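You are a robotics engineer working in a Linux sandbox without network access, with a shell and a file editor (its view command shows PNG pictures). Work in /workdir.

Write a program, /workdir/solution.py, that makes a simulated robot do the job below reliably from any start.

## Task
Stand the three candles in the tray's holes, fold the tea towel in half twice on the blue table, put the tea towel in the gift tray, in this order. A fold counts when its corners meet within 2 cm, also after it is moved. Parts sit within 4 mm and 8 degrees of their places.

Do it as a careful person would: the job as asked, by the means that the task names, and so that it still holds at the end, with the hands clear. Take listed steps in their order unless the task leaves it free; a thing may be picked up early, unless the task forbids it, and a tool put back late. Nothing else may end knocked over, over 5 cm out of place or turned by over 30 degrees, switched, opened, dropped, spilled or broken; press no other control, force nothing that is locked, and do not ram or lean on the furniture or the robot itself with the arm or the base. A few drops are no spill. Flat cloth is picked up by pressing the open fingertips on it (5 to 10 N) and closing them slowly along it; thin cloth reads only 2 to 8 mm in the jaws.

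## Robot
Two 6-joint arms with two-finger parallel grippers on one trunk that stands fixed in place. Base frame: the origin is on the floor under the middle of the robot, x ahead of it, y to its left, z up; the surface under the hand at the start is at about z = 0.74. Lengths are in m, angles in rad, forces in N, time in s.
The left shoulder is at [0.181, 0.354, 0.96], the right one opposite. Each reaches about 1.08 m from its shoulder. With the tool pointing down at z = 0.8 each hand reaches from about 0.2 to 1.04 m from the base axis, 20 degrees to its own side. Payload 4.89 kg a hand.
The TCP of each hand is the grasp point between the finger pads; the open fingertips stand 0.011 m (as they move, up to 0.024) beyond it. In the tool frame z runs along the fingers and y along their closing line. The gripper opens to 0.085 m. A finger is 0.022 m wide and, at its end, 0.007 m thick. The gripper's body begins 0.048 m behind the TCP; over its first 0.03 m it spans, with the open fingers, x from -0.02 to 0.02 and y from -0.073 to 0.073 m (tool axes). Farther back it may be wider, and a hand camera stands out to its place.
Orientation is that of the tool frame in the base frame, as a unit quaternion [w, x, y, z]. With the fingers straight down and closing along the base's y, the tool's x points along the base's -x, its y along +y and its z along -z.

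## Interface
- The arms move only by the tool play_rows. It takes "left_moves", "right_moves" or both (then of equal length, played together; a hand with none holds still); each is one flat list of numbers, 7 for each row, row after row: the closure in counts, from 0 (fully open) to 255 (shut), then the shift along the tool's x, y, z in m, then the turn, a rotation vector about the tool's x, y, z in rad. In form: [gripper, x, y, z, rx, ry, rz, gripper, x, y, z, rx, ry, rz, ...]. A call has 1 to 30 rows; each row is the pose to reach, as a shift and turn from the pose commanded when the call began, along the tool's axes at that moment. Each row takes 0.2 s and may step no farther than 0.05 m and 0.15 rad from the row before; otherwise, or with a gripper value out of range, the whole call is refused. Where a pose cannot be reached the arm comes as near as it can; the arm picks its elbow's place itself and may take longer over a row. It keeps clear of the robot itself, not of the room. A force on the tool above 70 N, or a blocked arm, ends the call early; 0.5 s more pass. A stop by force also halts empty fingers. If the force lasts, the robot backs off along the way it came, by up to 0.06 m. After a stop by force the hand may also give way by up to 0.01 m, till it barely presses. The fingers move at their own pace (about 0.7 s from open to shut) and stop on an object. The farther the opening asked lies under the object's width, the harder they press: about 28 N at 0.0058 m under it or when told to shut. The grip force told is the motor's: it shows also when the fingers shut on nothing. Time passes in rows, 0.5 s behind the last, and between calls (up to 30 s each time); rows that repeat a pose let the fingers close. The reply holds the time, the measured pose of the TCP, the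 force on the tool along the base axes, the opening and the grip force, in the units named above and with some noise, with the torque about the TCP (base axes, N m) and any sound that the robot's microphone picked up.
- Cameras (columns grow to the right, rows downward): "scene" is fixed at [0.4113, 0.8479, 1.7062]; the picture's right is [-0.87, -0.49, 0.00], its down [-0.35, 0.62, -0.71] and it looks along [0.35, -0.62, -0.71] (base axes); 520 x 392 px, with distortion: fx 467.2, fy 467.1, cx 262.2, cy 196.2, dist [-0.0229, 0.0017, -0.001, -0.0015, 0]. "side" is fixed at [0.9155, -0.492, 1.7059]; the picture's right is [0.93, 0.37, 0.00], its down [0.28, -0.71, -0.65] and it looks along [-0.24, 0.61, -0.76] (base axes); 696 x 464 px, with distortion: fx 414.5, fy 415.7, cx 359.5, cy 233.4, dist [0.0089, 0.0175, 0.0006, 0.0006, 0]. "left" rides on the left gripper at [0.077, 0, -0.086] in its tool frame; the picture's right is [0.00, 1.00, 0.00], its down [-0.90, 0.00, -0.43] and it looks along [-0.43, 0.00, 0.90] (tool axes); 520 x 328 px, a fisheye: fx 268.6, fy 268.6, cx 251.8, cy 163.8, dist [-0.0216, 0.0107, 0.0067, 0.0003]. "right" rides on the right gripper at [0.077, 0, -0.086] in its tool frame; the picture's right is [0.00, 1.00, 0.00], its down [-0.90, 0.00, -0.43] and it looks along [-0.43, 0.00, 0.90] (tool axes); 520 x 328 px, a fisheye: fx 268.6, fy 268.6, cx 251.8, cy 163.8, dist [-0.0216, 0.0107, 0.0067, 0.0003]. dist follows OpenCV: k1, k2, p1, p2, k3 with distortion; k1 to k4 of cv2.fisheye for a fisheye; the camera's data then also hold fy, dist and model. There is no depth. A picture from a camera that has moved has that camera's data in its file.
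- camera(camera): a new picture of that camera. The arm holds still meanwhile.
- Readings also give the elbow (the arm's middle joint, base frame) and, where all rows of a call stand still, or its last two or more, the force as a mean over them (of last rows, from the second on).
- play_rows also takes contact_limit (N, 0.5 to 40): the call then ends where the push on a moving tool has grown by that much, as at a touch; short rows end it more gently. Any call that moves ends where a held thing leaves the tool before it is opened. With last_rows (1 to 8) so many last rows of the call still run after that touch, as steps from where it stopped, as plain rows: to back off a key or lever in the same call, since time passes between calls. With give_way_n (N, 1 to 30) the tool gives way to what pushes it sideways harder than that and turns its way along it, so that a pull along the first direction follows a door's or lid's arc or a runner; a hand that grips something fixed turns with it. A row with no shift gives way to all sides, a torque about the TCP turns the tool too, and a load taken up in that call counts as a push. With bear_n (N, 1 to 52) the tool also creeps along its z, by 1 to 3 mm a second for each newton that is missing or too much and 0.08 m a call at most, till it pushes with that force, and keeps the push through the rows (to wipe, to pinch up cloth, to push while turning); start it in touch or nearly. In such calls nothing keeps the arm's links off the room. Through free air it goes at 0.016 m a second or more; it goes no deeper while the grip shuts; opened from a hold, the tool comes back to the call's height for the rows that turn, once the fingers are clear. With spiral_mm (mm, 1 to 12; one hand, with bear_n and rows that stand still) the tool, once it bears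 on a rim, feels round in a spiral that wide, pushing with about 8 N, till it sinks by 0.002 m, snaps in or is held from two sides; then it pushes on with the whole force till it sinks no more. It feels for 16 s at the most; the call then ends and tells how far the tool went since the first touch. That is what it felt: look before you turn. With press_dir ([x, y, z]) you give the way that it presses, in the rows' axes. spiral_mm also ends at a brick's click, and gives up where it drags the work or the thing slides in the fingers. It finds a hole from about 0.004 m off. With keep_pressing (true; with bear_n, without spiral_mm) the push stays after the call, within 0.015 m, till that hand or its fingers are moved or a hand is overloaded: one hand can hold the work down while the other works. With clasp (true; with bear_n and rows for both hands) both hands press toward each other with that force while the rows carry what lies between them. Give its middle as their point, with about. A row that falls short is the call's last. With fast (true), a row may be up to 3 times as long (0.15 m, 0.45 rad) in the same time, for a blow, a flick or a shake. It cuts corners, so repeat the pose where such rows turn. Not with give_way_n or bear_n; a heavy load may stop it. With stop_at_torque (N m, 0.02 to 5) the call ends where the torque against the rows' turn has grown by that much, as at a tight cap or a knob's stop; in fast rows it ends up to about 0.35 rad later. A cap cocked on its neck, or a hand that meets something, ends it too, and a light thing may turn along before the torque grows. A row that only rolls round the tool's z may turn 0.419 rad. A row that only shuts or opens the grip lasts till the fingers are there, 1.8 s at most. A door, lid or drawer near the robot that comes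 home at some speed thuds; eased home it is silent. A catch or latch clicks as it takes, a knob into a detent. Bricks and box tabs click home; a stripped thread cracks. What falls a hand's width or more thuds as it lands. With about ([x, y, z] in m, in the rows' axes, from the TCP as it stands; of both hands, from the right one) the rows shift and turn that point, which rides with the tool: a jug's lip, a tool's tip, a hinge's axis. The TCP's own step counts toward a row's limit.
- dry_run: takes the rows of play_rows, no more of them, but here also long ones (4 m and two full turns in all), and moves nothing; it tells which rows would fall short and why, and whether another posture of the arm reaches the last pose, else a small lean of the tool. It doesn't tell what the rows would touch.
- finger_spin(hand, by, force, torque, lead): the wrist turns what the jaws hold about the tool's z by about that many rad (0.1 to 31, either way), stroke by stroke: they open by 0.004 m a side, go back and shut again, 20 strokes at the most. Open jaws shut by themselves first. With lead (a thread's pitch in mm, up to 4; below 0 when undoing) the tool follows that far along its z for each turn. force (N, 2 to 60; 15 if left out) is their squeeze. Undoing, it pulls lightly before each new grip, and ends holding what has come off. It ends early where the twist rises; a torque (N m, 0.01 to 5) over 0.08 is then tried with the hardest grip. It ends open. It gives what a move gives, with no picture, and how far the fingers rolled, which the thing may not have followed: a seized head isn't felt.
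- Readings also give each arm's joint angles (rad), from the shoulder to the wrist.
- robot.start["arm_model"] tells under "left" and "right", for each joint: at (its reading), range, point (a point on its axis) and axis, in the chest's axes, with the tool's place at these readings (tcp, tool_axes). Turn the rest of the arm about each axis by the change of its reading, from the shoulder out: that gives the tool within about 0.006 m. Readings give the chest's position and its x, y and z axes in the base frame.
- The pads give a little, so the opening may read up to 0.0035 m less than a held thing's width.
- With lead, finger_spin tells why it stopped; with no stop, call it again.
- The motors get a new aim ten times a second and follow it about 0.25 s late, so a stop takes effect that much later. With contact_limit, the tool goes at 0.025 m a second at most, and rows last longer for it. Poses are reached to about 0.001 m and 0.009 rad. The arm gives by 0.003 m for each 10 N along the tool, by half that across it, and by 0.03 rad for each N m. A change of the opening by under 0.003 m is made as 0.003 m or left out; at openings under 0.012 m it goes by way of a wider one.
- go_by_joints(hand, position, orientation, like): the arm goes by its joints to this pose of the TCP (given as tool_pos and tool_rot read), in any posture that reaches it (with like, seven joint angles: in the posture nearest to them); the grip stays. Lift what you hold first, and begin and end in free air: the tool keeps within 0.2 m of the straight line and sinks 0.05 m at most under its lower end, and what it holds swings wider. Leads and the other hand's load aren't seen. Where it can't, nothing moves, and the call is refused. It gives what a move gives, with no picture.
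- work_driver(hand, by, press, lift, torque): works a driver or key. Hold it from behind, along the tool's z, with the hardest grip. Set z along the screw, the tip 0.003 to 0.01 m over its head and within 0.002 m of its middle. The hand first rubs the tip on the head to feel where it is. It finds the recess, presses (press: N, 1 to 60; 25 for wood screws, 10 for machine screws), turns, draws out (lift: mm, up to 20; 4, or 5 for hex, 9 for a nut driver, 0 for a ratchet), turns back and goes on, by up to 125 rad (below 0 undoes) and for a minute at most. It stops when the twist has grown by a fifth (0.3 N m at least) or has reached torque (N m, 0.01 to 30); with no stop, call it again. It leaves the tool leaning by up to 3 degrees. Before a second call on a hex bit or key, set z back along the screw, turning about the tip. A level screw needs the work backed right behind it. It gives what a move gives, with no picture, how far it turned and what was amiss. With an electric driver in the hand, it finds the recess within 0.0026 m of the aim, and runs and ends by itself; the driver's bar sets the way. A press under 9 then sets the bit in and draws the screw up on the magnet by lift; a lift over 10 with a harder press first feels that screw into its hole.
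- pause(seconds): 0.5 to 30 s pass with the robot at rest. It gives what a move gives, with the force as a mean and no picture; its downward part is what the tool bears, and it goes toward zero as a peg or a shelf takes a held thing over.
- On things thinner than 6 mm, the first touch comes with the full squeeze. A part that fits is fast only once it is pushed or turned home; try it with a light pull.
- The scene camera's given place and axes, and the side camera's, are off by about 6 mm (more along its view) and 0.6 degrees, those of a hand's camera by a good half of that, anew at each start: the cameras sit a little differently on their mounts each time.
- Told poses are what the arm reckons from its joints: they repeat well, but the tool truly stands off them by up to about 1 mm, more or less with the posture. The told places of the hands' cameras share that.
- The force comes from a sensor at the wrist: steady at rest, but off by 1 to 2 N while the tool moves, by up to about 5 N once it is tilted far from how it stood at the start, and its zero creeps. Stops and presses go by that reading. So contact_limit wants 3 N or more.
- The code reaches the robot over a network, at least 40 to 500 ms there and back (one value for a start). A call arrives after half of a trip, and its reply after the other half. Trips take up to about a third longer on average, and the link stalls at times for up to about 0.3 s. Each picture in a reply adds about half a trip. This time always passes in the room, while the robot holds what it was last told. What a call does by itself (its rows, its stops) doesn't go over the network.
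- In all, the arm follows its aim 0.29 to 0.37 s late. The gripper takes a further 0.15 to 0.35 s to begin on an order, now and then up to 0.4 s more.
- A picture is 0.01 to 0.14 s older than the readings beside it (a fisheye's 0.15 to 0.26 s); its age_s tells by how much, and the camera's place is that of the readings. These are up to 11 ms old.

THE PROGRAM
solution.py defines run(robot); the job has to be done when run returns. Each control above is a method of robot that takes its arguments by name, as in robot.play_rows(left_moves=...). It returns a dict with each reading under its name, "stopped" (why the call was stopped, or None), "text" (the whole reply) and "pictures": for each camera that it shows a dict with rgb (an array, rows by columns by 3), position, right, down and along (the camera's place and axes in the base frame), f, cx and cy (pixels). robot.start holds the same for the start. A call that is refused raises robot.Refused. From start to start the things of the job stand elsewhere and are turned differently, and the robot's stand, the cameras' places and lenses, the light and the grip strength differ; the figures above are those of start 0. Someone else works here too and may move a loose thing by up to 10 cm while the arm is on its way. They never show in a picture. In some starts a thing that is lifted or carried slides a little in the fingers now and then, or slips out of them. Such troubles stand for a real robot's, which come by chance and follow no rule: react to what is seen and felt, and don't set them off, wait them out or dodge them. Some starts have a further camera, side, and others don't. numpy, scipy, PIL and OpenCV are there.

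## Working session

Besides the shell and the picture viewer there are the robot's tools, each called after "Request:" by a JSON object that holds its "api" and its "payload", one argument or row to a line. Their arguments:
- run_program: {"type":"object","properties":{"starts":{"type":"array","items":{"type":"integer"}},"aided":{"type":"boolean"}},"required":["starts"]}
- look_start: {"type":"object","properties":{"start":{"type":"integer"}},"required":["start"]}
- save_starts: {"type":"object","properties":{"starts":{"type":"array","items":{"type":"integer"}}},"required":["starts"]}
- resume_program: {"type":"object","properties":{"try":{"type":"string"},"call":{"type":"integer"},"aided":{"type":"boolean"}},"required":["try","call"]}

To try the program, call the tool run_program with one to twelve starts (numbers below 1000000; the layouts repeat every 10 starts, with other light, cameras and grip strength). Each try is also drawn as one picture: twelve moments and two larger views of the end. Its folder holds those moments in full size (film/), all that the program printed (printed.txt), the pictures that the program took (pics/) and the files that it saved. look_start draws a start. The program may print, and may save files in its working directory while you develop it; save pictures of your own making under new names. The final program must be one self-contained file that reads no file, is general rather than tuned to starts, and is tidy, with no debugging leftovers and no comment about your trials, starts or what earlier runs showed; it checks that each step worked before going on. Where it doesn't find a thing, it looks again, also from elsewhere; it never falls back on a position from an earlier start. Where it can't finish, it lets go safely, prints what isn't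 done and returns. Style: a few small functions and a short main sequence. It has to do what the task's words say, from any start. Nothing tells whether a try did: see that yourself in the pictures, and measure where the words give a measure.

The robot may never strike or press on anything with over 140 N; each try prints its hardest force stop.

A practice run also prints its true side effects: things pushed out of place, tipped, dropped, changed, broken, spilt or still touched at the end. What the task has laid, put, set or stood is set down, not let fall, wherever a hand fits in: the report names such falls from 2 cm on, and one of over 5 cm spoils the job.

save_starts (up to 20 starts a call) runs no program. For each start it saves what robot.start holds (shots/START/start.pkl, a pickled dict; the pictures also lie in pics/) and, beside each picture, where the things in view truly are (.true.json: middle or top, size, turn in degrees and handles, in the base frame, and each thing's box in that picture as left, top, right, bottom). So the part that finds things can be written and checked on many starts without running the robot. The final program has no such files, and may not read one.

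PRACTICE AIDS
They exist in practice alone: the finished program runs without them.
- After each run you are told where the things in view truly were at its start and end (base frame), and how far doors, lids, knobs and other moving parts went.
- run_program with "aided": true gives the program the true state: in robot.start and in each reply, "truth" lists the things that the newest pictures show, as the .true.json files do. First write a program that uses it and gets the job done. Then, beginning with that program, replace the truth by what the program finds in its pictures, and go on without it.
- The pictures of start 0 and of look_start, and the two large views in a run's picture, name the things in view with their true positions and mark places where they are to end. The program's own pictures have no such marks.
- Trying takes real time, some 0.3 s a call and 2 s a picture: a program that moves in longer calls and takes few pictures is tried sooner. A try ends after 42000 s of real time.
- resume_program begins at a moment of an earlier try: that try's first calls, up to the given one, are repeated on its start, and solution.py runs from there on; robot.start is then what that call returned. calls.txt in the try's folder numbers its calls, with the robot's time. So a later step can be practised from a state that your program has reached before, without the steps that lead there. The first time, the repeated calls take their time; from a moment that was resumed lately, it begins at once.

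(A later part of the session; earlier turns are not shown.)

```bash
cd /workdir; cat src/core.py src/view.py src/main.py devhead.py
```

```text
import time, pickle, sys, traceback
import contextlib
import itertools
import re

import cv2
import numpy as np
from scipy import ndimage, optimize, spatial
from scipy.spatial.transform import Rotation
np.set_printoptions(precision=4, suppress=True)

HANDS = ("left", "right")
OTHER = {"left": "right", "right": "left"}
SIDE = {"left": 1, "right": -1}
TABLE_Z = 0.74
JAW_SPAN = 0.085
CAMERA_MOUNT = np.array([0.077, 0.0, -0.086])
WRIST_OFFSET = 0.134  # from the plane in which the arm bends, towards the other arm


def unit(v):
    return np.asarray(v, float) / np.linalg.norm(v)


def wrap(angle, period=2 * np.pi):
    return (angle + period / 2) % period - period / 2


def heading(v):
    return np.arctan2(v[1], v[0])


def towards(angle):
    return np.array([np.cos(angle), np.sin(angle)])


def across(v):
    return np.array([-v[1], v[0]])


def pose_at(place, yaw, tilt=0.0, roll=0.0):
    """The fingers close at right angles to the direction yaw; they lean towards it by tilt and to its left by roll."""
    return np.array([*place, yaw, tilt, roll])


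def axes(pose):
    return Rotation.from_euler("ZXY", [pose[3], pose[5], np.pi - pose[4]]).as_matrix()


def arm_base(hand):
    return np.array([0.06, 0.42 * SIDE[hand], 0.96])


def bearing(hand, xy):
    return heading(np.asarray(xy)[:2] - arm_base(hand)[:2])


def distance_to(hand, xy):
    return np.linalg.norm(np.asarray(xy)[..., :2] - arm_base(hand)[:2], axis=-1)


def near_bearing(hand, xy, yaw, period=2 * np.pi):
    """The same direction (or line, with a period of pi) as yaw, with the wrist turned least."""
    return bearing(hand, xy) + wrap(yaw - bearing(hand, xy), period)


def swing(hand, xy):
    """The direction in which the arm stretches when its wrist is above xy."""
    x, y = np.moveaxis(xy[..., :2] - arm_base(hand)[:2], -1, 0)
    return np.arctan2(y, x) + SIDE[hand] * np.arcsin(np.minimum(WRIST_OFFSET / np.hypot(x, y), 1))


def spare_reach(hand, pose):
    """How far the arm is from being stretched out or doubled up; negative where it can't take the pose."""
    tool = axes(pose)
    wrist = pose[:3] - 0.242 * tool[:, 2]
    normal = np.append(across(towards(swing(hand, wrist))), 0)
    link = np.cross(tool[:, 2], normal)
    roll = np.arctan2(normal @ tool[:, 0], normal @ tool[:, 1])
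    if abs(roll) > 2.95 or np.linalg.norm(link) < 0.3:
        return -1.0
    forearm_end = wrist - 0.1 * unit(link) - arm_base(hand)
    stretch = np.sqrt(max(forearm_end @ forearm_end - WRIST_OFFSET ** 2, 0))
    return min(0.817 - stretch, stretch - 0.19, distance_to(hand, wrist) - 0.25)


def arm_gap(places):
    """How far the arms keep apart, seen from above, with the hands at these places; negative where they cross."""
    gaps = []
    for hand in HANDS:
        x, y = np.moveaxis(places[OTHER[hand]][..., :2] - places[hand][..., :2], -1, 0)
        cos, sin = towards(swing(hand, places[hand]))
        gaps.append(np.where(x * cos + y * sin > 0, np.hypot(x, y), SIDE[hand] * (x * sin - y * cos)))
    return np.minimum(*gaps)


def within_reach(hand, pose, spare=0.008):
    """This pose, drawn in towards the shoulder as far as the arm's reach needs."""
    inwards = np.r_[-towards(bearing(hand, pose)), 0, 0, 0, 0]
    nearer = (pose + shift * inwards for shift in np.arange(0, 0.3, 0.004))
    return next((near for near in nearer if spare_reach(hand, near) > spare), pose)


def rest_pose(hand, direction=0.0):
    """Out of the other arm's way: in this direction from the hand's own shoulder, or straight ahead of it."""
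    direction = SIDE[hand] * max(SIDE[hand] * direction, 0.1)
    return pose_at((*(arm_base(hand)[:2] + 0.5 * towards(direction)), TABLE_Z + 0.3), direction)


class Amiss(Exception):
    """A step didn't work out; what is to be done next has to be seen anew."""


def in_rows(paths, speed):
    """Cuts the hands' paths, which have equally many poses, into steps that a row can take."""
    steps = np.abs(np.diff(list(paths.values()), axis=1))
    turns = np.hypot(steps[..., 3] + steps[..., 4], steps[..., 5])
    cost = np.maximum(np.linalg.norm(steps[..., :3], axis=2) / (0.2 * speed), turns / 0.147)
    counts = np.maximum(np.ceil(cost.max(axis=0) - 1e-6), 1).astype(int)
    return {hand: np.vstack([path[0], *(np.linspace(a, b, n + 1)[1:] for a, b, n in zip(path, path[1:], counts))])
            for hand, path in paths.items()}


class Arms:
    """Moves the hands along straight lines and keeps the newest readings."""

    def __init__(self, robot):
        self.robot, self.readings = robot, robot.start
        self.aim = {hand: self.pose(hand) for hand in HANDS}
        self.jaws = {hand: (0.0 if self.readings[hand + "_grip_force"] > 8 else min(self.width(hand), JAW_SPAN)) for hand in HANDS}
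        self.commanded = {hand: self.frame(hand) for hand in HANDS}
        self.t0 = time.time()
        self.truth = robot.start.get("truth")
        self.calls = 0
        self.tag, self.true = "", np.zeros((4, 3))
        self.rest = {hand: rest_pose(hand) for hand in HANDS}
        self.mount = {}

    def frame(self, hand):
        w, x, y, z = self.readings[hand + "_tool_rot"]
        return np.array(self.readings[hand + "_tool_pos"]), Rotation.from_quat([x, y, z, w]).as_matrix()

    def pose(self, hand):
        place, tool = self.frame(hand)
        yaw, roll, pitch = Rotation.from_matrix(tool).as_euler("ZXY")
        return pose_at(place, near_bearing(hand, place, yaw), wrap(np.pi - pitch), roll)

    def width(self, hand):
        return self.readings[hand + "_grip_width"]

    def force(self, hand):
        return np.array(self.readings.get(hand + "_mean force", self.readings[hand + "_wrist_force"]))

    def play(self, rows, **options):
        """rows: for each hand a list of (pose, opening). Returns why the call stopped, if it did."""
        moves = {}
        for hand, steps in rows.items():
            place, tool = self.commanded[hand]
            moves[hand + "_moves"] = [
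                float(number) for pose, opening in steps
                for number in (round(255 * (1 - opening / JAW_SPAN)), *(tool.T @ (pose[:3] - place)),
                               *Rotation.from_matrix(tool.T @ axes(pose)).as_rotvec())]
        try:
            self.readings = self.robot.play_rows(**moves, **options)
        except self.robot.Refused as refusal:
            self.log(f"REFUSED {refusal}")  # dev
            raise Amiss from refusal
        self.calls += 1
        for hand, steps in rows.items():
            self.aim[hand], self.jaws[hand] = steps[-1]
            self.commanded[hand] = self.aim[hand][:3], axes(self.aim[hand])
            place, tool = self.frame(hand)
            off = np.linalg.norm(place - self.aim[hand][:3])
            if off > 0.0012 or np.abs(tool - self.commanded[hand][1]).max() > 0.008:
                self.aim[hand], self.commanded[hand] = self.pose(hand), (place, tool)
            if not options and (off > 0.012 or self.readings["stopped"]):  # dev
                self.log(f"SHORT {off:.3f} " + self.text()[:400], hand)  # dev
        return self.readings["stopped"]

    def move(self, paths, speed=0.24, jaws=None, cloth=False, **options):
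        """Takes each hand through its poses, all in step; jaws: openings to take on the way.
        With cloth, it goes on where the robot stops for a lost load: one layer reads like none."""
        legs = max(map(len, paths.values()))
        paths = in_rows({hand: [self.aim[hand], *path] + [path[-1]] * (legs - len(path)) for hand, path in paths.items()}, speed)
        paths = in_rows({hand: [path[0], *(within_reach(hand, pose, 0) for pose in path[1:])] for hand, path in paths.items()}, speed)
        opening = {**self.jaws, **(jaws or {})}
        rows = {hand: [(pose, opening[hand]) for pose in path[1:]] for hand, path in paths.items()}
        for first in range(0, max(map(len, rows.values())), 30):
            stopped = self.play({hand: steps[first:first + 30] for hand, steps in rows.items()}, **options)
            if stopped and cloth and "left the tool" in stopped:
                done = first + int(re.search(r"row (\d+)", self.readings["text"])[1])
                rest = {hand: [pose for pose, _ in steps[min(done, len(steps) - 1):]] for hand, steps in rows.items()}
                return self.move(rest, speed, jaws, cloth, **options)
            if stopped:
                return stopped
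        return None

    def are_at(self, poses, tolerance):
        return all(np.linalg.norm(self.pose(hand)[:3] - pose[:3]) < tolerance for hand, pose in poses.items())

    def grip(self, openings, rows=1, **options):
        """Brings the jaws to these openings in so many rows."""
        return self.play({hand: [(self.aim[hand], w) for w in np.linspace(self.jaws[hand], opening, rows + 1)[1:]]
                          for hand, opening in openings.items()}, **options)

    def look(self, hand):
        """A new view from this hand's camera; the first one also finds how the camera sits on its mount."""
        reply = self.robot.camera(camera=hand)
        picture, (place, tool) = reply["pictures"][hand], self.frame(hand)
        if hand not in self.mount and self.width(hand) > 0.08:
            error, clarity = mount_error(View(picture), place, tool, self.width(hand))
            if clarity > 0.5:
                self.mount[hand] = error
        view = View(picture, tool @ self.mount.get(hand, np.zeros(3)))
        view.hide_fingers(place, tool, self.width(hand))
        self.calls += 1  # dev
        self.truth = reply.get("truth") or self.truth  # dev
        ok, png = cv2.imencode(".png", picture["rgb"])  # dev
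        with open("views.pkl", "ab") as f:  # dev
            pickle.dump(dict(call=self.calls, hand=hand, pic={**picture, "rgb": png}, shift=view.position - picture["position"], truth=reply.get("truth"), poses={h: self.pose(h) for h in HANDS}, widths={h: self.width(h) for h in HANDS}, tag=self.tag), f)  # dev
        return view

    def text(self):
        return " | ".join(l for l in self.readings["text"].split("\n") if not l.startswith(("left", "right", "chest", "clock")))

    def thing(self, name):
        return [x for x in self.truth if x["name"] == name]

    def log(self, msg="", *hands):
        l = self.readings
        with open("log.txt", "a") as f:
            print(f"#{self.calls} [{time.time()-self.t0:.0f}s clk {l['clock']:.1f}] {msg}", *(f"{h[0]}:{np.round(self.pose(h),3)} w={l[h+'_grip_width']:.4f} F={np.round(self.force(h),1)}" for h in hands), file=f)


def view_pose(hand, target, distance, yaw=None, slant=0.2, offset=0.2):
    """The steepest reachable pose whose camera has the target in the clear part of its picture."""
    yaw = bearing(hand, target) if yaw is None else yaw
    for slant in np.arange(slant, 1.2, 0.05):
        pose = pose_at(target, yaw, slant - offset)
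        sight = np.array([*(np.sin(slant) * towards(yaw)), -np.cos(slant)])
        pose[:3] = target - distance * sight - axes(pose) @ CAMERA_MOUNT
        if spare_reach(hand, pose) > 0.02:
            return pose
    return None


class View:
    """A picture with its camera's geometry."""

    def __init__(self, picture, shift=(0, 0, 0)):
        self.rgb = np.asarray(picture["rgb"], np.float32)
        self.lens = picture
        self.axes = np.array([picture["right"], picture["down"], picture["along"]], float)
        self.position = np.array(picture["position"], float) + shift
        self.clear = np.ones(self.rgb.shape[:2], np.float32)

    def hide_fingers(self, place, tool, width):
        """Marks the pixels that the hand's own fingers cover, and those outside the lens's circle."""
        pad, tip = width / 2, 0.026 - 1.8 * width ** 2
        finger = np.array([[x * half, y, z] for x in (-1, 1) for half, y, z in (
            (0.013, pad - 0.002, tip), (0.013, pad + 0.01, tip), (0.02, pad + 0.04, tip - 0.035),
            (0.02, pad - 0.002, -0.045), (0.02, pad + 0.06, -0.06))])
        for side in (1, -1):
            outline = cv2.convexHull(np.int32(self.pixels(place + finger * [1, side, 1] @ tool.T)))
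            cv2.fillConvexPoly(self.clear, outline, 0)
        rows, columns = np.indices(self.clear.shape)
        self.clear[(np.hypot(columns - self.lens["cx"], rows - self.lens["cy"]) > 1.05 * self.lens["f"])
                   | (rows > 0.9 * len(rows))] = 0

    def pixels(self, points):
        """Where points of the base frame appear: (column, row)."""
        lens = self.lens
        x, y, z = np.moveaxis((np.asarray(points, float) - self.position) @ self.axes.T, -1, 0)
        off_axis = np.hypot(x, y) + 1e-12
        angle = np.arctan2(off_axis, z)
        k = list(lens.get("dist", [0] * 5))
        if lens.get("model") == "fisheye":
            offset = angle * np.polyval([k[3], k[2], k[1], k[0], 1], angle ** 2)
        else:
            offset = np.tan(np.minimum(angle, 1.2))
            offset = offset * np.polyval([k[4], k[1], k[0], 1], offset ** 2)
        return np.stack([lens["cx"] - 0.5 + lens["f"] * offset * x / off_axis,
                         lens["cy"] - 0.5 + lens.get("fy", lens["f"]) * offset * y / off_axis], -1)

    def sample(self, image, points, outside=0):
        """The image's values at the places where these points appear."""
        spots = self.pixels(points).astype(np.float32)
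        values = cv2.remap(image, spots.reshape(-1, spots.shape[-2], 2), None, cv2.INTER_LINEAR,
                           borderValue=(outside,) * 4)
        return values.reshape(spots.shape[:-1] + image.shape[2:])

    def excess(self, more, less):
        """By what share one colour channel exceeds another, at each pixel."""
        a, b = self.rgb[..., "rgb".index(more)], self.rgb[..., "rgb".index(less)]
        return (a - b) / (a + b + 8)

    def blue(self):
        """From 0 to 1: how much each pixel looks like the table top."""
        return np.clip(np.minimum(self.excess("b", "r") / 0.14, self.excess("g", "r") / 0.08), 0, 1)

    def pink(self):
        """From 0 to 1: how much each pixel looks like the tray's insert or the towel's stripes."""
        return np.clip(np.minimum(self.excess("r", "g") / 0.3, self.excess("b", "g") / 0.08 + 0.3), 0, 1)

    def amber(self):
        """From 0 to 1: how much each pixel looks like the candles' glass."""
        return np.clip(np.minimum((self.excess("r", "g") - 0.15) / 0.06, (self.excess("g", "b") - 0.01) / 0.08), 0, 1)


def at_height(xy, z):
    xy = np.asarray(xy, float)
    return np.concatenate([xy, np.full(xy.shape[:-1] + (1,), z)], -1)


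def best_shift(score, dimensions, span, steps=9):
    """The shift within +-span with the highest score (which takes many shifts at once), and that score."""
    grid = np.stack(np.meshgrid(*[np.linspace(-1, 1, steps)] * dimensions), -1).reshape(-1, dimensions)
    shift = np.zeros(dimensions)
    while span > 0.0002:
        scores = score(shift + span * grid)
        shift, span = shift + span * grid[scores.argmax()], span * 2.5 / (steps - 1)
    return shift, scores.max()


def mount_error(view, place, tool, width):
    """How far the hand's camera sits from its told place (tool axes), from the outline of the open fingers."""
    def outline(grow):
        side, tip, pad = 0.011 + grow, 0.011 + grow, width / 2 - grow
        corners = np.array([[-side, pad, -0.012], [-side, pad, tip], [side, pad, tip],
                            [side, pad + 0.007 + 2 * grow, tip], [side, pad + 0.007 + 2 * grow, 0.002]])
        finger = np.vstack([np.linspace(a, b, 14)[2:-2] for a, b in zip(corners, corners[1:])])
        return place + np.vstack([finger, finger * [1, -1, 1]]) @ tool.T

    shade = np.log(cv2.GaussianBlur(view.rgb[..., 2], (0, 0), 0.8) + 40)

    def contrast(shifts):
        moved = (shifts @ tool.T)[:, None]
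        step = view.sample(shade, outline(0.0006) - moved) - view.sample(shade, outline(-0.0006) - moved)
        return np.tanh(step / 0.4).mean(axis=1)

    return best_shift(contrast, 3, 0.01, 21)


def circle(radius, count=48):
    return radius * towards(np.linspace(0, 2 * np.pi, count, endpoint=False)).T


def fit_disc(view, around, guess, radius, z, span=0.012):
    """The middle of a level disc that shows as a gap in the image `around`, and how clear its rim is."""
    def contrast(shifts):
        middles = (guess + shifts)[:, None]
        outer, inner = (view.sample(around, at_height(middles + circle(radius + d), z)) for d in (0.002, -0.002))
        return (outer - inner).mean(axis=1)

    shift, clarity = best_shift(contrast, 2, span, 13)
    return guess + shift, clarity


NEAT = 0.017  # corners that show farther apart than this may be more than 2 cm apart
PATIENCE = 1500  # s: no new step is begun after this
ONE_ROUND = 450  # s: about what it takes to open the towel and fold it anew


def lay_out(arms, scene, anchor):
    """Lays out what the hands still hold after a step that went amiss. Returns where its held ends are."""
    holding = [hand for hand in (anchor, OTHER[anchor]) if arms.jaws[hand] == 0]
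    arms.log(f"LAY OUT {holding}")  # dev
    if len(holding) == 2 and np.linalg.norm(hand_gap(arms)) > 0.3:
        return spread(arms, scene, 0.325, HANDS)
    hand = holding[0]
    arms.grip({OTHER[hand]: 0.04})
    go(arms, {hand: within_reach(hand, raised(arms.aim[hand], max(arms.aim[hand][2], CLEAR_Z)))}, 0)
    return trail(arms, scene, hand)


def pack_towel(arms, scene):
    """Spreads the towel, folds it twice and puts it in the tray; begins again where a check fails.
    Returns what is left undone, if anything."""
    first, (second, anchor), history, misses = long_brink(scene), short_brink(scene), [[]], 0
    while misses < 8 and (arms.readings["clock"] < PATIENCE or 0 in arms.jaws.values()):
        try:
            if 0 in arms.jaws.values():
                history.append(lay_out(arms, scene, anchor))
                continue
            arms.tag = f"s{len(history) - 1}"  # dev
            cloth = see_towel(arms, scene, misses)
            report(arms, arms.tag)  # dev
            arms.log(f"share {cloth.share:.2f} corners {[round(float(k.likeness), 2) for k in cloth.corners]} straight {[round(np.degrees(wrap(e.yaw - first.yaw))) for e in cloth.straight_edges()]}")  # dev
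            if history[-1] and (edge := handy_edge(scene, cloth, first)):
                arms.log(f"!FOLD anchor {anchor}")  # dev
                strip = fold_lengthwise(arms, scene, edge, first, OTHER[anchor])
                packet = fold_across(arms, scene, strip, second, anchor)
                apart = put_in_tray(arms, scene, packet, second, anchor)
                report(arms, f"corner APART {1000 * apart:.0f}", scene.tray)  # dev
                if arms.truth:  # dev
                    raise Amiss  # dev
                if apart < NEAT:
                    return None
                if arms.readings["clock"] > PATIENCE - ONE_ROUND:
                    return f"the tea towel is in the tray, but its corners are about {1000 * apart:.0f} mm apart"
                raise Amiss
            history.append(open_out(arms, scene, cloth, history))
            misses = 0
        except Amiss:
            arms.log("AMISS " + " < ".join(f"{f.name}:{f.lineno}" for f in traceback.extract_tb(sys.exc_info()[2])[:0:-1]))  # dev
            history.append([])
            misses += 1
    return "the tea towel isn't folded twice and in the tray"


def do_job(arms):
    """Returns what is left undone, if anything."""
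    scene = find_scene(arms)
    if scene is None:
        return "everything: the table and the tray weren't found"
    if not place_candles(arms, scene):
        return "the candles aren't all in their holes, so the tea towel wasn't begun"
    arms.log("CANDLES True")  # dev
    return pack_towel(arms, scene)


def run(robot):
    arms, undone = Arms(robot), "an arm couldn't move as it had to"
    global PATIENCE  # dev
    PATIENCE = 680 if arms.truth else PATIENCE  # dev
    with contextlib.suppress(Amiss):
        undone = do_job(arms)
        go(arms, {})
    arms.log(f"END {undone}")  # dev
    print(f"Not done: {undone}." if undone else "Done.")


def report(arms, tag, frame=None):
    if not arms.truth:
        return arms.log(f"== {tag}")
    if not arms.thing("tea towel"):
        arms.truth = arms.robot.camera(camera="scene").get("truth") or arms.truth
        arms.calls += 1
    if not arms.thing("tea towel"):
        return arms.log(f"== {tag}: unseen")
    t = arms.thing("tea towel")[0]
    c = np.array(t["own_corners"])
    arms.true = c.copy()
    apart = np.linalg.norm(c[:, None] - c, axis=-1)
    if frame is not None:
        c[:, :2] = frame.uv(c); c[:, 2] -= CLOTH_Z
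    arms.log(f"== {tag}: {np.round(c * 1000).astype(int).tolist()} open {t['lies_open']} top {t['top_z']} pairs {np.sort(np.round(1000 * apart[np.triu_indices(4, 1)]).astype(int)).tolist()}")


def side_look(arms, tag, frame=None):
    if arms.truth:
        arms.truth = arms.robot.camera(camera="scene").get("truth") or arms.truth
        arms.calls += 1
        report(arms, tag, frame)


def snap(arms, tag, frame=None, hand="right"):
    if arms.truth:
        arms.tag = tag
        arms.look(hand)
        report(arms, tag, frame)
```

```bash
cd /workdir; cat src/towelsee.py src/towel.py
```

```text
TOWEL_LENGTH, TOWEL_WIDTH = 0.494, 0.354
STRIPES = (0.021, 0.038)  # from the short edges


class Corner:
    """A corner of the towel, with the directions in which its long and its short edge leave it."""

    def __init__(self, place, long, short, likeness, flat=True):
        self.place, self.long, self.short, self.likeness, self.flat = place, long, short, likeness, flat
        self.inward = unit(long + short)


def blunt_corner(place, inward, likeness):
    return Corner(place, unit(inward + across(inward)), unit(inward - across(inward)), likeness, flat=False)


def far_pairs(handles):
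    """Pairs of handles that lie far apart, the likeliest to be corners first."""
    def length(pair):
        return np.linalg.norm(pair[0].place - pair[1].place)

    pairs = [pair for pair in itertools.combinations(handles, 2) if length(pair) > 0.38]
    return sorted(pairs, key=lambda pair: -pair[0].likeness - pair[1].likeness - 3 * min(length(pair), 0.52))


def colour_map(view, points):
    """How much warmer, redder and yellower than the bare table these points look."""
    colours = np.array([view.sample(view.excess(*pair), points) for pair in ("rb", "rg", "gb")])
    bare = colours[0] < -0.08
    return colours - (np.median(colours[:, bare], axis=1)[:, None, None] if bare.any() else 0)


class Cloth:
    """The towel as it shows from above, put together from the nearest of the views at each place."""

    STEP = 0.002

    def __init__(self, scene, views):
        self.table, self.views, self.grid = scene.table, views, table_grid(scene.table, self.STEP, 0.012)
        floor = on_tray_floor(scene.tray, self.grid)
        points = np.dstack([self.grid, np.where(floor, TRAY_FLOOR, TABLE_Z) + 0.003])
        nearness = np.array([view.sample(view.clear, points) / np.sum((points - view.position) ** 2, axis=-1)
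                             for view in views])
        best = nearness.argmax(axis=0)
        self.rgb = np.choose(best[..., None], [view.sample(view.rgb, points) for view in views])  # dev
        warmth, red, yellow = np.choose(best, [colour_map(view, points) for view in views])
        covered = (nearness.max(axis=0) > 0.5) & (np.maximum(warmth / 0.225, red / 0.2) > 0.55)
        wooden = np.abs(yellow - 0.28) < 0.12
        covered &= ~in_tray(scene.tray, self.grid, 0.025) | (floor & ~wooden)
        covered[covered] = scene.fixtures.query(self.grid[covered], distance_upper_bound=0.02)[0] > 0.01
        inside = ndimage.binary_fill_holes(largest(opened(covered, 1)))
        warmth, red = (image - np.median(image[inside | ~inside.any()]) for image in (warmth, red))
        self.mask, self.red = np.float32(inside), np.float32(np.clip(red / 0.14, 0, 1))
        self.printed = self.mask * ((warmth > 0.12) | (red > 0.09))
        self.points, self.rim = self.grid[inside], self.grid[inside & ~ndimage.binary_erosion(inside)]
        self.share = len(self.points) * self.STEP ** 2 / (TOWEL_LENGTH * TOWEL_WIDTH)
        self.corners = self.find_corners() if len(self.points) else []

    def at(self, image, xy):
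        """The values of one of this map's images at these places."""
        u, v = np.moveaxis(self.table.uv(xy) - self.table.uv(self.grid[0, 0]), -1, 0) / self.STEP
        return ndimage.map_coordinates(image, [v, u], order=1)

    def extent(self, start, direction):
        """How far the cloth goes on from start in this direction."""
        lines = Frame(start, direction).grid((-0.015, 0.016), (0.0005, 0.5), 0.001)
        return 0.001 * np.median(self.at(self.mask, lines).sum(axis=0))

    def corner_likeness(self, places, long, short):
        """From 0 to 1: how well the outline and the stripes fit corners that lie flat."""
        def mean(image, a, b):
            a, b = (np.ravel(values)[:, None, None] for values in np.meshgrid(a, b))
            return self.at(image, places + a * long + b * short).mean(axis=0)

        along, stripes = np.linspace(0.005, 0.055, 6), np.array(STRIPES)
        edges = [mean(self.mask, *inner) - mean(self.mask, *outer)
                 for inner, outer in (((0.004, along), (-0.004, along)), ((along, 0.004), (along, -0.004)))]
        gaps = np.array([0.01, stripes.mean(), 0.049])
        striped = np.max([mean(self.red, stripes + off, along) - mean(self.red, gaps + off, along)
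                          for off in (-0.002, 0, 0.002)], axis=0)
        return (edges[0] + edges[1] + 2 * striped) / 4

    def find_corners(self):
        """The corners that lie flat and free, clearest first."""
        tips = self.rim[self.at(cv2.blur(self.mask, (15, 15)), self.rim) < 0.42]
        inward = heading((self.at(self.mask, tips[:, None] + circle(0.025)) @ circle(1)).T)
        found = []
        for turn, side in itertools.product(np.radians(np.arange(-15, 16, 5)), (np.pi / 4, -np.pi / 4)):
            long, short = towards(inward + turn - side).T, towards(inward + turn + side).T
            places = tips - 0.001 * (long + short)
            found += [Corner(*fit) for fit in zip(places, long, short, self.corner_likeness(places, long, short)) if fit[3] > 0.7]
        corners = []
        for corner in sorted(found, key=lambda corner: -corner.likeness):
            if all(np.linalg.norm(corner.place - other.place) > 0.03 for other in corners):
                corners.append(corner)
        return corners

    def handles(self):
        """The corners; then the places where the outline juts out: the sharper and more striped, the likelier."""
        kernel = np.float32(disc(0.04 / self.STEP))
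        cover = self.at(cv2.filter2D(self.mask, -1, kernel / kernel.sum()), self.rim)
        stripes = self.grid[self.mask * cv2.morphologyEx(self.red, cv2.MORPH_TOPHAT, disc(3)) > 0.4]
        handles = list(self.corners)
        for share, place in sorted(zip(cover, self.rim), key=lambda entry: entry[0]):
            if share < 0.44 and all(np.linalg.norm(place - handle.place) > 0.045 for handle in handles):
                inward = unit(self.points[np.linalg.norm(self.points - place, axis=1) < 0.05].mean(axis=0) - place + 1e-9)
                striped = min(np.sum(np.linalg.norm(stripes - place, axis=1) < 0.05) / 40, 1)
                handles.append(blunt_corner(place, inward, 0.35 * min((0.5 - share) / 0.25, 1) + 0.25 * striped))
        return handles

    def overlaid(self, corner):
        """Higher where another layer lies across this corner's edges: its print shows in the long edge's
        plain margin, and it hides the stripes."""
        def cost(slant):
            def mean(image, insets, length):
                a, b = (values[..., None] for values in np.meshgrid(np.arange(0.05, length, 0.004), insets))
                return self.at(image, corner.place + a * corner.long + (b + slant * a) * corner.short).mean()

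            outline = mean(self.mask, 0.004, 0.11) - mean(self.mask, -0.004, 0.11)
            return mean(self.printed, [0.004, 0.008, 0.012], 0.36) + 0.1 * (1 - outline)

        a, b = (values[..., None] for values in np.meshgrid(np.arange(0.005, 0.07, 0.002), np.arange(0.05, 0.3, 0.004)))
        striped = self.at(self.red, corner.place + a * corner.long + b * corner.short).max(axis=1) > 0.5
        return min(map(cost, np.arange(-0.14, 0.15, 0.02))) - 0.15 * striped.mean()

    def long_edges(self):
        """Pairs of handles at the ends of a long edge: from a flat corner, those that lie most freely first;
        then, if the towel lies nearly open, any that lie along its outline's long side."""
        handles, pairs = self.handles(), []
        for corner in self.corners:
            end = corner.place + (TOWEL_LENGTH - 0.025) * corner.long
            other = min(handles, key=lambda handle: np.linalg.norm(handle.place - end))
            if np.linalg.norm(other.place - end) < 0.11:
                pairs.append((corner, other))
        pairs.sort(key=lambda pair: self.overlaid(pair[0]) - 0.1 * pair[1].likeness)
        lengthwise = bounding_box(self.points)[1]
        return pairs + [(a, b) for a, b in far_pairs(handles) if self.share > 0.68 and abs(unit(a.place - b.place) @ lengthwise) > 0.97]

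    def straight_edges(self):
        """Frames at the middles of the long edges that lie straight from a corner to what looks like one, v into the cloth."""
        def likeness(place, long):
            fits = np.array([[*(place + shift), *towards(heading(long) + turn)]
                             for shift in circle(0.004, 8) for turn in (-0.15, 0, 0.15)])
            longs, side = fits[:, 2:], np.sign(across(long) @ corner.short)
            return self.corner_likeness(fits[:, :2], longs, side * longs[:, ::-1] * [-1, 1]).max()

        edges = []
        for corner, other in itertools.product(self.corners, self.handles()):
            span = other.place - corner.place
            if (-0.025 < np.linalg.norm(span) - TOWEL_LENGTH < 0.015 and corner.long @ unit(span) > 0.98
                    and likeness(other.place, -span) > 0.45):
                edges.append(Frame(corner.place + span / 2, across(span) * np.sign(across(span) @ corner.short)))
        return edges


FINGER = 0.0245  # the shut fingertips beyond the grasp point
CLOTH_Z = TABLE_Z + 0.001
DIAGONAL = np.hypot(TOWEL_LENGTH, TOWEL_WIDTH)
RUN_UP = 0.1  # how much farther than its length the cloth is drawn while it is laid
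CORNER_INSET, PINCH_OPENING = 0.04, 0.06

# How deep the fingertips press, to what opening they close along the cloth, and how far they rise before they shut.
# The lighter ways take only the top layer, or nothing.
PINCHES = [(0, 0.035, 0.009), (0.001, 0.02, 0.009), (0.0015, 0, 0)]


def tip_pose(xy, height, yaw, tilt=0.0, roll=0.0):
    """The pose that has the lowest edge of the shut fingertips this high above the cloth on the table."""
    pose = pose_at((*xy, CLOTH_Z + height + 0.011 * abs(np.sin(tilt)) + 0.008 * abs(np.sin(roll))), yaw, tilt, roll)
    pose[:3] -= FINGER * axes(pose)[:, 2]
    return pose


def fingertips(pose):
    return (pose[:3] + FINGER * axes(pose)[:, 2])[:2]


def finger_retreat(opening):
    """How much shorter the fingers are at this opening than when shut."""
    return 1.6 * opening ** 2


def reach_tip(hand, xy, height, yaw, tilt=None, roll=None, least=0.0):
    """The pose with the fingertips at this point. What isn't given of tilt and roll is as small as the reach allows."""
    free = np.array([tilt is None, roll is None])
    helpful = unit(free * towards(bearing(hand, xy) - yaw + 1e-9)) * np.sign(distance_to(hand, xy) - 0.5)
    poses = (tip_pose(xy, height, yaw, *np.where(free, lean * helpful, (tilt or 0, roll or 0)))
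             for lean in least + np.arange(0, 0.6 + min(7 * height, 0.7), 0.05))
    return within_reach(hand, max(poses, key=lambda pose: min(spare_reach(hand, pose), 0.01)))


def reach_margin(hand, xy, height=0.0):
    """Roughly how much farther out or in the fingertips could go at this height above the table."""
    distance = distance_to(hand, xy)
    return np.minimum(np.interp(height, [0, 0.1, 0.35, 0.62], [1.04, 1.09, 1.09, 1.0]) - distance, distance - 0.3)


def free_margin(scene, xy):
    """How far these points are from the tray's side of the table and from the things at the back."""
    beside = scene.tray.uv(xy)[..., 0] * np.sign(scene.tray.uv(scene.table.origin)[0]) - 0.158
    return np.minimum(beside, scene.fixtures.query(xy, distance_upper_bound=0.08)[0] - 0.03)


def edge_margin(scene, xy):
    u, v = np.moveaxis(scene.table.uv(xy), -1, 0)
    return np.minimum(scene.table.length / 2 - np.abs(u), np.minimum(v, scene.table.depth - v)) - 0.012


class Lane(Frame):
    """Where hanging cloth is laid down: it will cover v from -length to 0. holds: the u of each hand."""

    def __init__(self, origin, deep, length, holds, over_edge, score=0.0):
        super().__init__(origin, deep)
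        self.length, self.holds, self.over_edge, self.score = length, holds, over_edge, score

    def way(self, rest, sweep):
        """Place (v) and height of the fingertips. The lower edge is swept back by the table's edge or by its top."""
        start, length = -self.length - RUN_UP, self.length
        touch = (start, sweep) if self.over_edge else (0.03 - length, length - 0.035)
        return [(start, length + 0.025), touch, (-0.06, 0.03), (0, rest)]


def find_lane(scene, length, width, holds, then=(), yaw=None, ahead=None, over_edge=0.3):
    """The best lane for cloth of this size. then: (hand, u, v) that is to be well within reach afterwards;
    yaw: the line along which it needs no turning of the cloth; ahead: the direction that it is to have, roughly;
    over_edge: the merit of drawing the cloth up over the table's near edge."""
    middles, turns = table_grid(scene.table, 0.02).reshape(-1, 2), scene.table.yaw + np.radians(np.arange(0, 360, 7.5))
    middles = middles[free_margin(scene, middles) > 0]
    origin, deep = np.repeat(middles, len(turns), axis=0), np.tile(towards(turns).T, (len(middles), 1))
    left, sides, start = deep[:, ::-1] * [-1, 1], np.linspace(-width / 2, width / 2, 4), -length - RUN_UP
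    laid = np.array([origin + u * left + v * deep for u in sides for v in np.linspace(-length, 0.02, 5)])
    hung = np.array([origin + u * left + start * deep for u in sides])
    room = np.min([*free_margin(scene, laid), *edge_margin(scene, laid), *(free_margin(scene, hung) + 0.03)], axis=0)
    beyond = scene.table.uv(hung)[..., 1].max(axis=0) < -0.045
    merit = 2 * np.minimum(room, 0.03) + np.where(beyond, over_edge, -0.3 * (edge_margin(scene, hung).min(axis=0) < 0))
    merit -= 0 if yaw is None else 0.03 * np.abs(left @ towards(yaw))
    merit -= 0 if ahead is None else np.maximum(0.6 - deep @ ahead, 0)
    scores = []
    for sign in (1, -1):
        ends = [{hand: origin + sign * u * left + v * deep for hand, u in holds.items()} for v in (start, 0)]
        reach = np.min([reach_margin(hand, places[hand], height) for places, height in zip(ends, (length, 0)) for hand in holds]
                       + [reach_margin(hand, origin + sign * u * left + v * deep) - 0.08 for hand, u, v in then], axis=0)
        apart = np.min([arm_gap(places) for places in ends], axis=0) - 0.2 if len(holds) == 2 else 1
        scores.append(merit + np.minimum(reach, 0.1) + 0.5 * np.minimum(apart, 0.1)
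                      + 20 * np.minimum(np.minimum(room, reach), np.minimum(apart, 0)))
        scene.dev = getattr(scene, "dev", [])[-1:] + [(room, reach, apart + 0 * room)]  # dev
    mirrored, best = np.unravel_index(np.argmax(scores), np.shape(scores))
    lane = Lane(origin[best], deep[best], length, {hand: -u if mirrored else u for hand, u in holds.items()}, beyond[best], np.max(scores))
    lane.info = f"{np.round(scene.table.uv(origin[best]), 2)} {np.degrees(wrap(heading(deep[best]) - scene.table.yaw)):.0f} room {room[best]:.3f} reach {scene.dev[mirrored][1][best]:.3f} apart {scene.dev[mirrored][2][best]:.2f} edge {lane.over_edge}"  # dev
    return lane


def hover(arms, poses, opening):
    go(arms, {hand: raised(pose, pose[2] + 0.025) for hand, pose in poses.items()}, opening)


def touch_down(arms, poses):
    """Sets the fingertips down on the cloth under these poses."""
    for hand, pose in poses.items():
        arms.move({hand: [raised(pose, pose[2] - 0.016)]}, contact_limit=4)


def pinch(arms, poses):
    """Presses the open fingertips on the cloth under these poses and shuts them along it; harder while they come up empty."""
    hover(arms, poses, PINCH_OPENING)
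    for number, (depth, narrow, rise) in enumerate(PINCHES):
        if number:
            arms.grip(dict.fromkeys(poses, PINCH_OPENING))
        touch_down(arms, poses)
        low = {hand: raised(arms.aim[hand], arms.aim[hand][2] - depth) for hand in poses}
        arms.play({hand: [(pose, opening) for opening in np.linspace(PINCH_OPENING, narrow, 3)]
                   + [(raised(pose, pose[2] + rise), opening) for opening in (narrow, 0)] for hand, pose in low.items()})
        arms.log(f"pinch try {number}", *poses)  # dev
        poses = {hand: pose for hand, pose in poses.items() if arms.width(hand) < 0.0018}
        if not poses:
            break


def lift(arms, places, height, yaws):
    """Raises the held cloth till it hangs, and takes each hand over its place."""
    ways = {}
    for hand, there in places.items():
        start = arms.aim[hand]
        here = fingertips(start)
        ways[hand] = [within_reach(hand, raised(start, start[2] + 0.03))] + [
            reach_tip(hand, here + share * (there - here), rise * height, start[3] + share * (yaws[hand] - start[3]))
            for share, rise in ((0.1, 0.5), (0.4, 1), (0.7, 1), (1, 1))]
    arms.move(ways, cloth=True)
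    arms.log("lifted", *places)  # dev


def hand_gap(arms):
    return fingertips(arms.pose("left")) - fingertips(arms.pose("right"))


def stretch(arms, most):
    """Moves the hands apart till the cloth between them is taut. Returns their distance then, or None."""
    shift = np.r_[unit(hand_gap(arms)) * (most - np.linalg.norm(hand_gap(arms))) / 2, 0, 0, 0, 0]
    ends = {hand: [within_reach(hand, arms.aim[hand] + SIDE[hand] * shift)] for hand in HANDS}
    taut = arms.move(ends, cloth=True, contact_limit=3)
    arms.log(f"taut {np.linalg.norm(hand_gap(arms)):.3f} {bool(taut)}", *HANDS)  # dev
    return np.linalg.norm(hand_gap(arms)) if taut else None


def lay(arms, lane, way, yaws, upper=None, lead=0.0):
    """Lays the hanging cloth down, drawing it along so that its lower edge trails. The upper hand keeps higher by the share lead."""
    arms.move({hand: [reach_tip(hand, lane.at(u, v), height * (1 + lead * (hand == upper)), yaws[hand]) for v, height in way]
               for hand, u in lane.holds.items()}, 0.2, cloth=True)
    arms.log("laid", *lane.holds)  # dev


def release(arms, strokes, opening=0.04):
    """Opens the fingers and draws each hand off by its stroke, which lays the pinched fold flat."""
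    arms.grip(dict.fromkeys(strokes, opening))
    arms.move({hand: [within_reach(hand, arms.aim[hand] + np.r_[stroke, rise, 0, 0, 0]) for rise in (0.002, 0.06)]
               for hand, stroke in strokes.items()}, speed=0.12)


def see_towel(arms, scene, attempt=0):
    """The cloth as both hands see it from above the free part of the table."""
    middle = scene.table.at(0.15, 0.2)
    return Cloth(scene, survey(arms, middle, (scene.table.yaw + heading(middle)) / 2, attempt, 0.56))


def grip_point(corner):
    return corner.place + CORNER_INSET * corner.inward


def pinchable(scene, hand, corner):
    xy = grip_point(corner)
    return (reach_margin(hand, xy) > -0.03 and edge_margin(scene, xy) > 0.015 and scene.fixtures.query(xy)[0] > 0.01
            and (on_tray_floor(scene.tray, xy, 0.06) or not in_tray(scene.tray, xy, 0.04)))


def corner_grip(hand, corner):
    """The pose that pinches this corner along its middle line, the cloth on the side of the other hand."""
    xy = grip_point(corner)
    turn = np.clip(wrap(heading(corner.inward) + SIDE[hand] * np.pi / 2 - bearing(hand, xy)), -2.6, 2.6)
    for share in (1, 0.75, 0.5, 0.25, 0):
        askew = wrap(turn, np.pi) * (1 - share)
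        pose = reach_tip(hand, xy, 0, bearing(hand, xy) + np.clip(turn - askew, -2.6, 2.6), roll=0)
        if np.linalg.norm(fingertips(pose) - xy) < 0.001:
            return pose
    return reach_tip(hand, xy, 0, bearing(hand, xy), roll=0)


def crease_grip(hand, xy, crease):
    """The pose that pinches up a fold along this direction."""
    return reach_tip(hand, xy, 0, near_bearing(hand, xy, heading(crease), np.pi), roll=0)


def turned(yaw, crease):
    """The yaw nearest to this one that has the held fold along the direction crease."""
    return yaw + wrap(heading(crease) - yaw, np.pi)


def hem_grips(corners):
    """By hand, poses that pinch the flat corners across their long edge: that takes no pleat along with them."""
    places = {hand: corner.place + 0.016 * corner.long + 0.042 * corner.short for hand, corner in corners.items() if corner.flat}
    poses = {hand: crease_grip(hand, xy, corners[hand].long) for hand, xy in places.items()}
    return {hand: pose for hand, pose in poses.items() if np.linalg.norm(fingertips(pose) - places[hand]) < 0.003}


def share_out(scene, pairs):
    """The first of these pairs of handles that the two hands can pinch together, by hands; or None."""
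    for pair in pairs:
        for grips in (dict(zip(HANDS, pair)), dict(zip(HANDS, pair[::-1]))):
            if (all(pinchable(scene, hand, corner) for hand, corner in grips.items())
                    and arm_gap({hand: grip_point(corner) for hand, corner in grips.items()}) > 0.2):
                return grips
    return None


def single_grip(scene, cloth, shunned):
    """The likeliest corner that a hand can pinch, or else the place on the cloth that is nearest to one; by hand.
    shunned: tells the handles that come last."""
    def merit(handle):
        return handle.likeness - shunned(handle)

    def inner(place):
        likeness = max((merit(handle) - 6 * np.linalg.norm(handle.place - place) for handle in handles), default=0) - 0.3
        return blunt_corner(place, unit(cloth.points.mean(axis=0) - place + 1e-9), likeness)

    handles = cloth.handles()
    choices = [(hand, handle) for handle in handles + list(map(inner, cloth.points[::40])) for hand in HANDS if pinchable(scene, hand, handle)]
    handy = max(HANDS, key=lambda hand: trail_lane(scene, hand).score)
    return dict(sorted(choices, key=lambda choice: merit(choice[1]) + 0.5 * (choice[0] == handy))[-1:])


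def trail_lane(scene, hand):
    return find_lane(scene, DIAGONAL - 0.04, 0.16, {hand: 0}, [(OTHER[hand], 0, -0.55)],
                     ahead=np.array([0, SIDE[hand]]), over_edge=-0.3)


def trail(arms, scene, hand):
    """Lays the cloth that hangs from one hand out in a line. Returns where its held end is."""
    lane = trail_lane(scene, hand)
    arms.log(f"trail {hand} {lane.info}")  # dev
    yaws = {hand: near_bearing(hand, lane.origin, lane.yaw - SIDE[hand] * np.pi / 2)}
    lift(arms, {hand: lane.at(0, -lane.length - RUN_UP)}, lane.length + 0.025, yaws)
    lay(arms, lane, lane.way(0.002, lane.length / 2), yaws)
    release(arms, {hand: 0.035 * lane.deep})
    return [lane.origin]


def spread_lane(scene, length, gap):
    """The lane for cloth that hangs this far down from two points this far apart."""
    holds = {hand: SIDE[hand] * (gap - 0.008) / 2 for hand in HANDS}
    return find_lane(scene, length, max(gap + 0.03, 0.5, 0.9 - gap), holds,
                     [(hand, SIDE[hand] * min(gap, 0.45) / 2, -length) for hand in HANDS])


def spread(arms, scene, length, hems, upper=None):
    """Stretches the cloth between the hands and lays it down. Returns where its held ends are.
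    hems: the hands that hold a fold along the edge; the others hold one across it.
    upper: the hand that is kept higher, so that what is tucked in at the other one drops open."""
    def yaws():
        ahead = heading(-across(lane.left * np.sign(lane.holds["left"])))
        return {hand: turned(arms.aim[hand][3], lane.left) if hand in hems else ahead for hand in HANDS}

    lane, slack, drop = spread_lane(scene, length, 0.44), np.linalg.norm(hand_gap(arms)) - 0.015, 0
    lift(arms, {hand: lane.at(np.sign(u) * slack / 2, -0.22) for hand, u in lane.holds.items()}, 0.38, yaws())
    if gap := stretch(arms, DIAGONAL - 0.03):
        drop = np.clip(0.9 * (0.48 - gap), 0, min(0.1, gap / 4)) if upper else 0
        lane = spread_lane(scene, length, np.sqrt(gap ** 2 - (1.2 * drop) ** 2))
    arms.log(f"spread {lane.info} drop {drop:.3f}")  # dev
    lay(arms, lane, [(0.05 - length, length + 0.07), *lane.way(0.002, length / 2)], yaws(), upper, drop / length)
    release(arms, {hand: 0.035 * unit(lane.deep + np.sign(u) * lane.left) for hand, u in lane.holds.items()})
    return [lane.at(u, 0) for u in lane.holds.values()]


def open_out(arms, scene, cloth, history):
    """One step towards a flat towel: by a long edge, else by the ends of a trail, else by one corner.
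    history: for each step before, where the points were laid that it held; returns those of this step."""
    def held_last(corner):
        return any(np.linalg.norm(corner.place - place) < 0.1 for place in history[-1])

    if cloth.share < 0.05:
        raise Amiss
    stalled = all(len(held) == 2 for held in history[-8 if cloth.share > 0.7 else -5:])
    edges = [pair for pair in cloth.long_edges() if cloth.share > 0.45 and not stalled and not all(map(held_last, pair))]
    by_edge = share_out(scene, edges)
    by_ends = len(history[-1]) == 1 and share_out(scene, far_pairs(cloth.handles()))
    grips = by_edge or by_ends or single_grip(scene, cloth, held_last)
    if not grips:
        raise Amiss
    hems = hem_grips(by_edge or {})
    arms.log(f"chosen {'E' if by_edge else ''}" + " ".join(f"{h[0].upper() if h in hems else h[0]}{np.linalg.norm(arms.true[:, :2] - k.place, axis=1).argmin()}:{k.likeness:.2f}/{1000 * np.linalg.norm(arms.true[:, :2] - k.place, axis=1).min():.0f}" for h, k in grips.items()))  # dev
    pinch(arms, {hand: hems[hand] if hand in hems else corner_grip(hand, corner) for hand, corner in grips.items()})
    if by_edge:
        return spread(arms, scene, 0.325, hems, max(grips, key=lambda hand: grips[hand].likeness))
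    return spread(arms, scene, 0.3, hems) if by_ends else trail(arms, scene, *grips)
```

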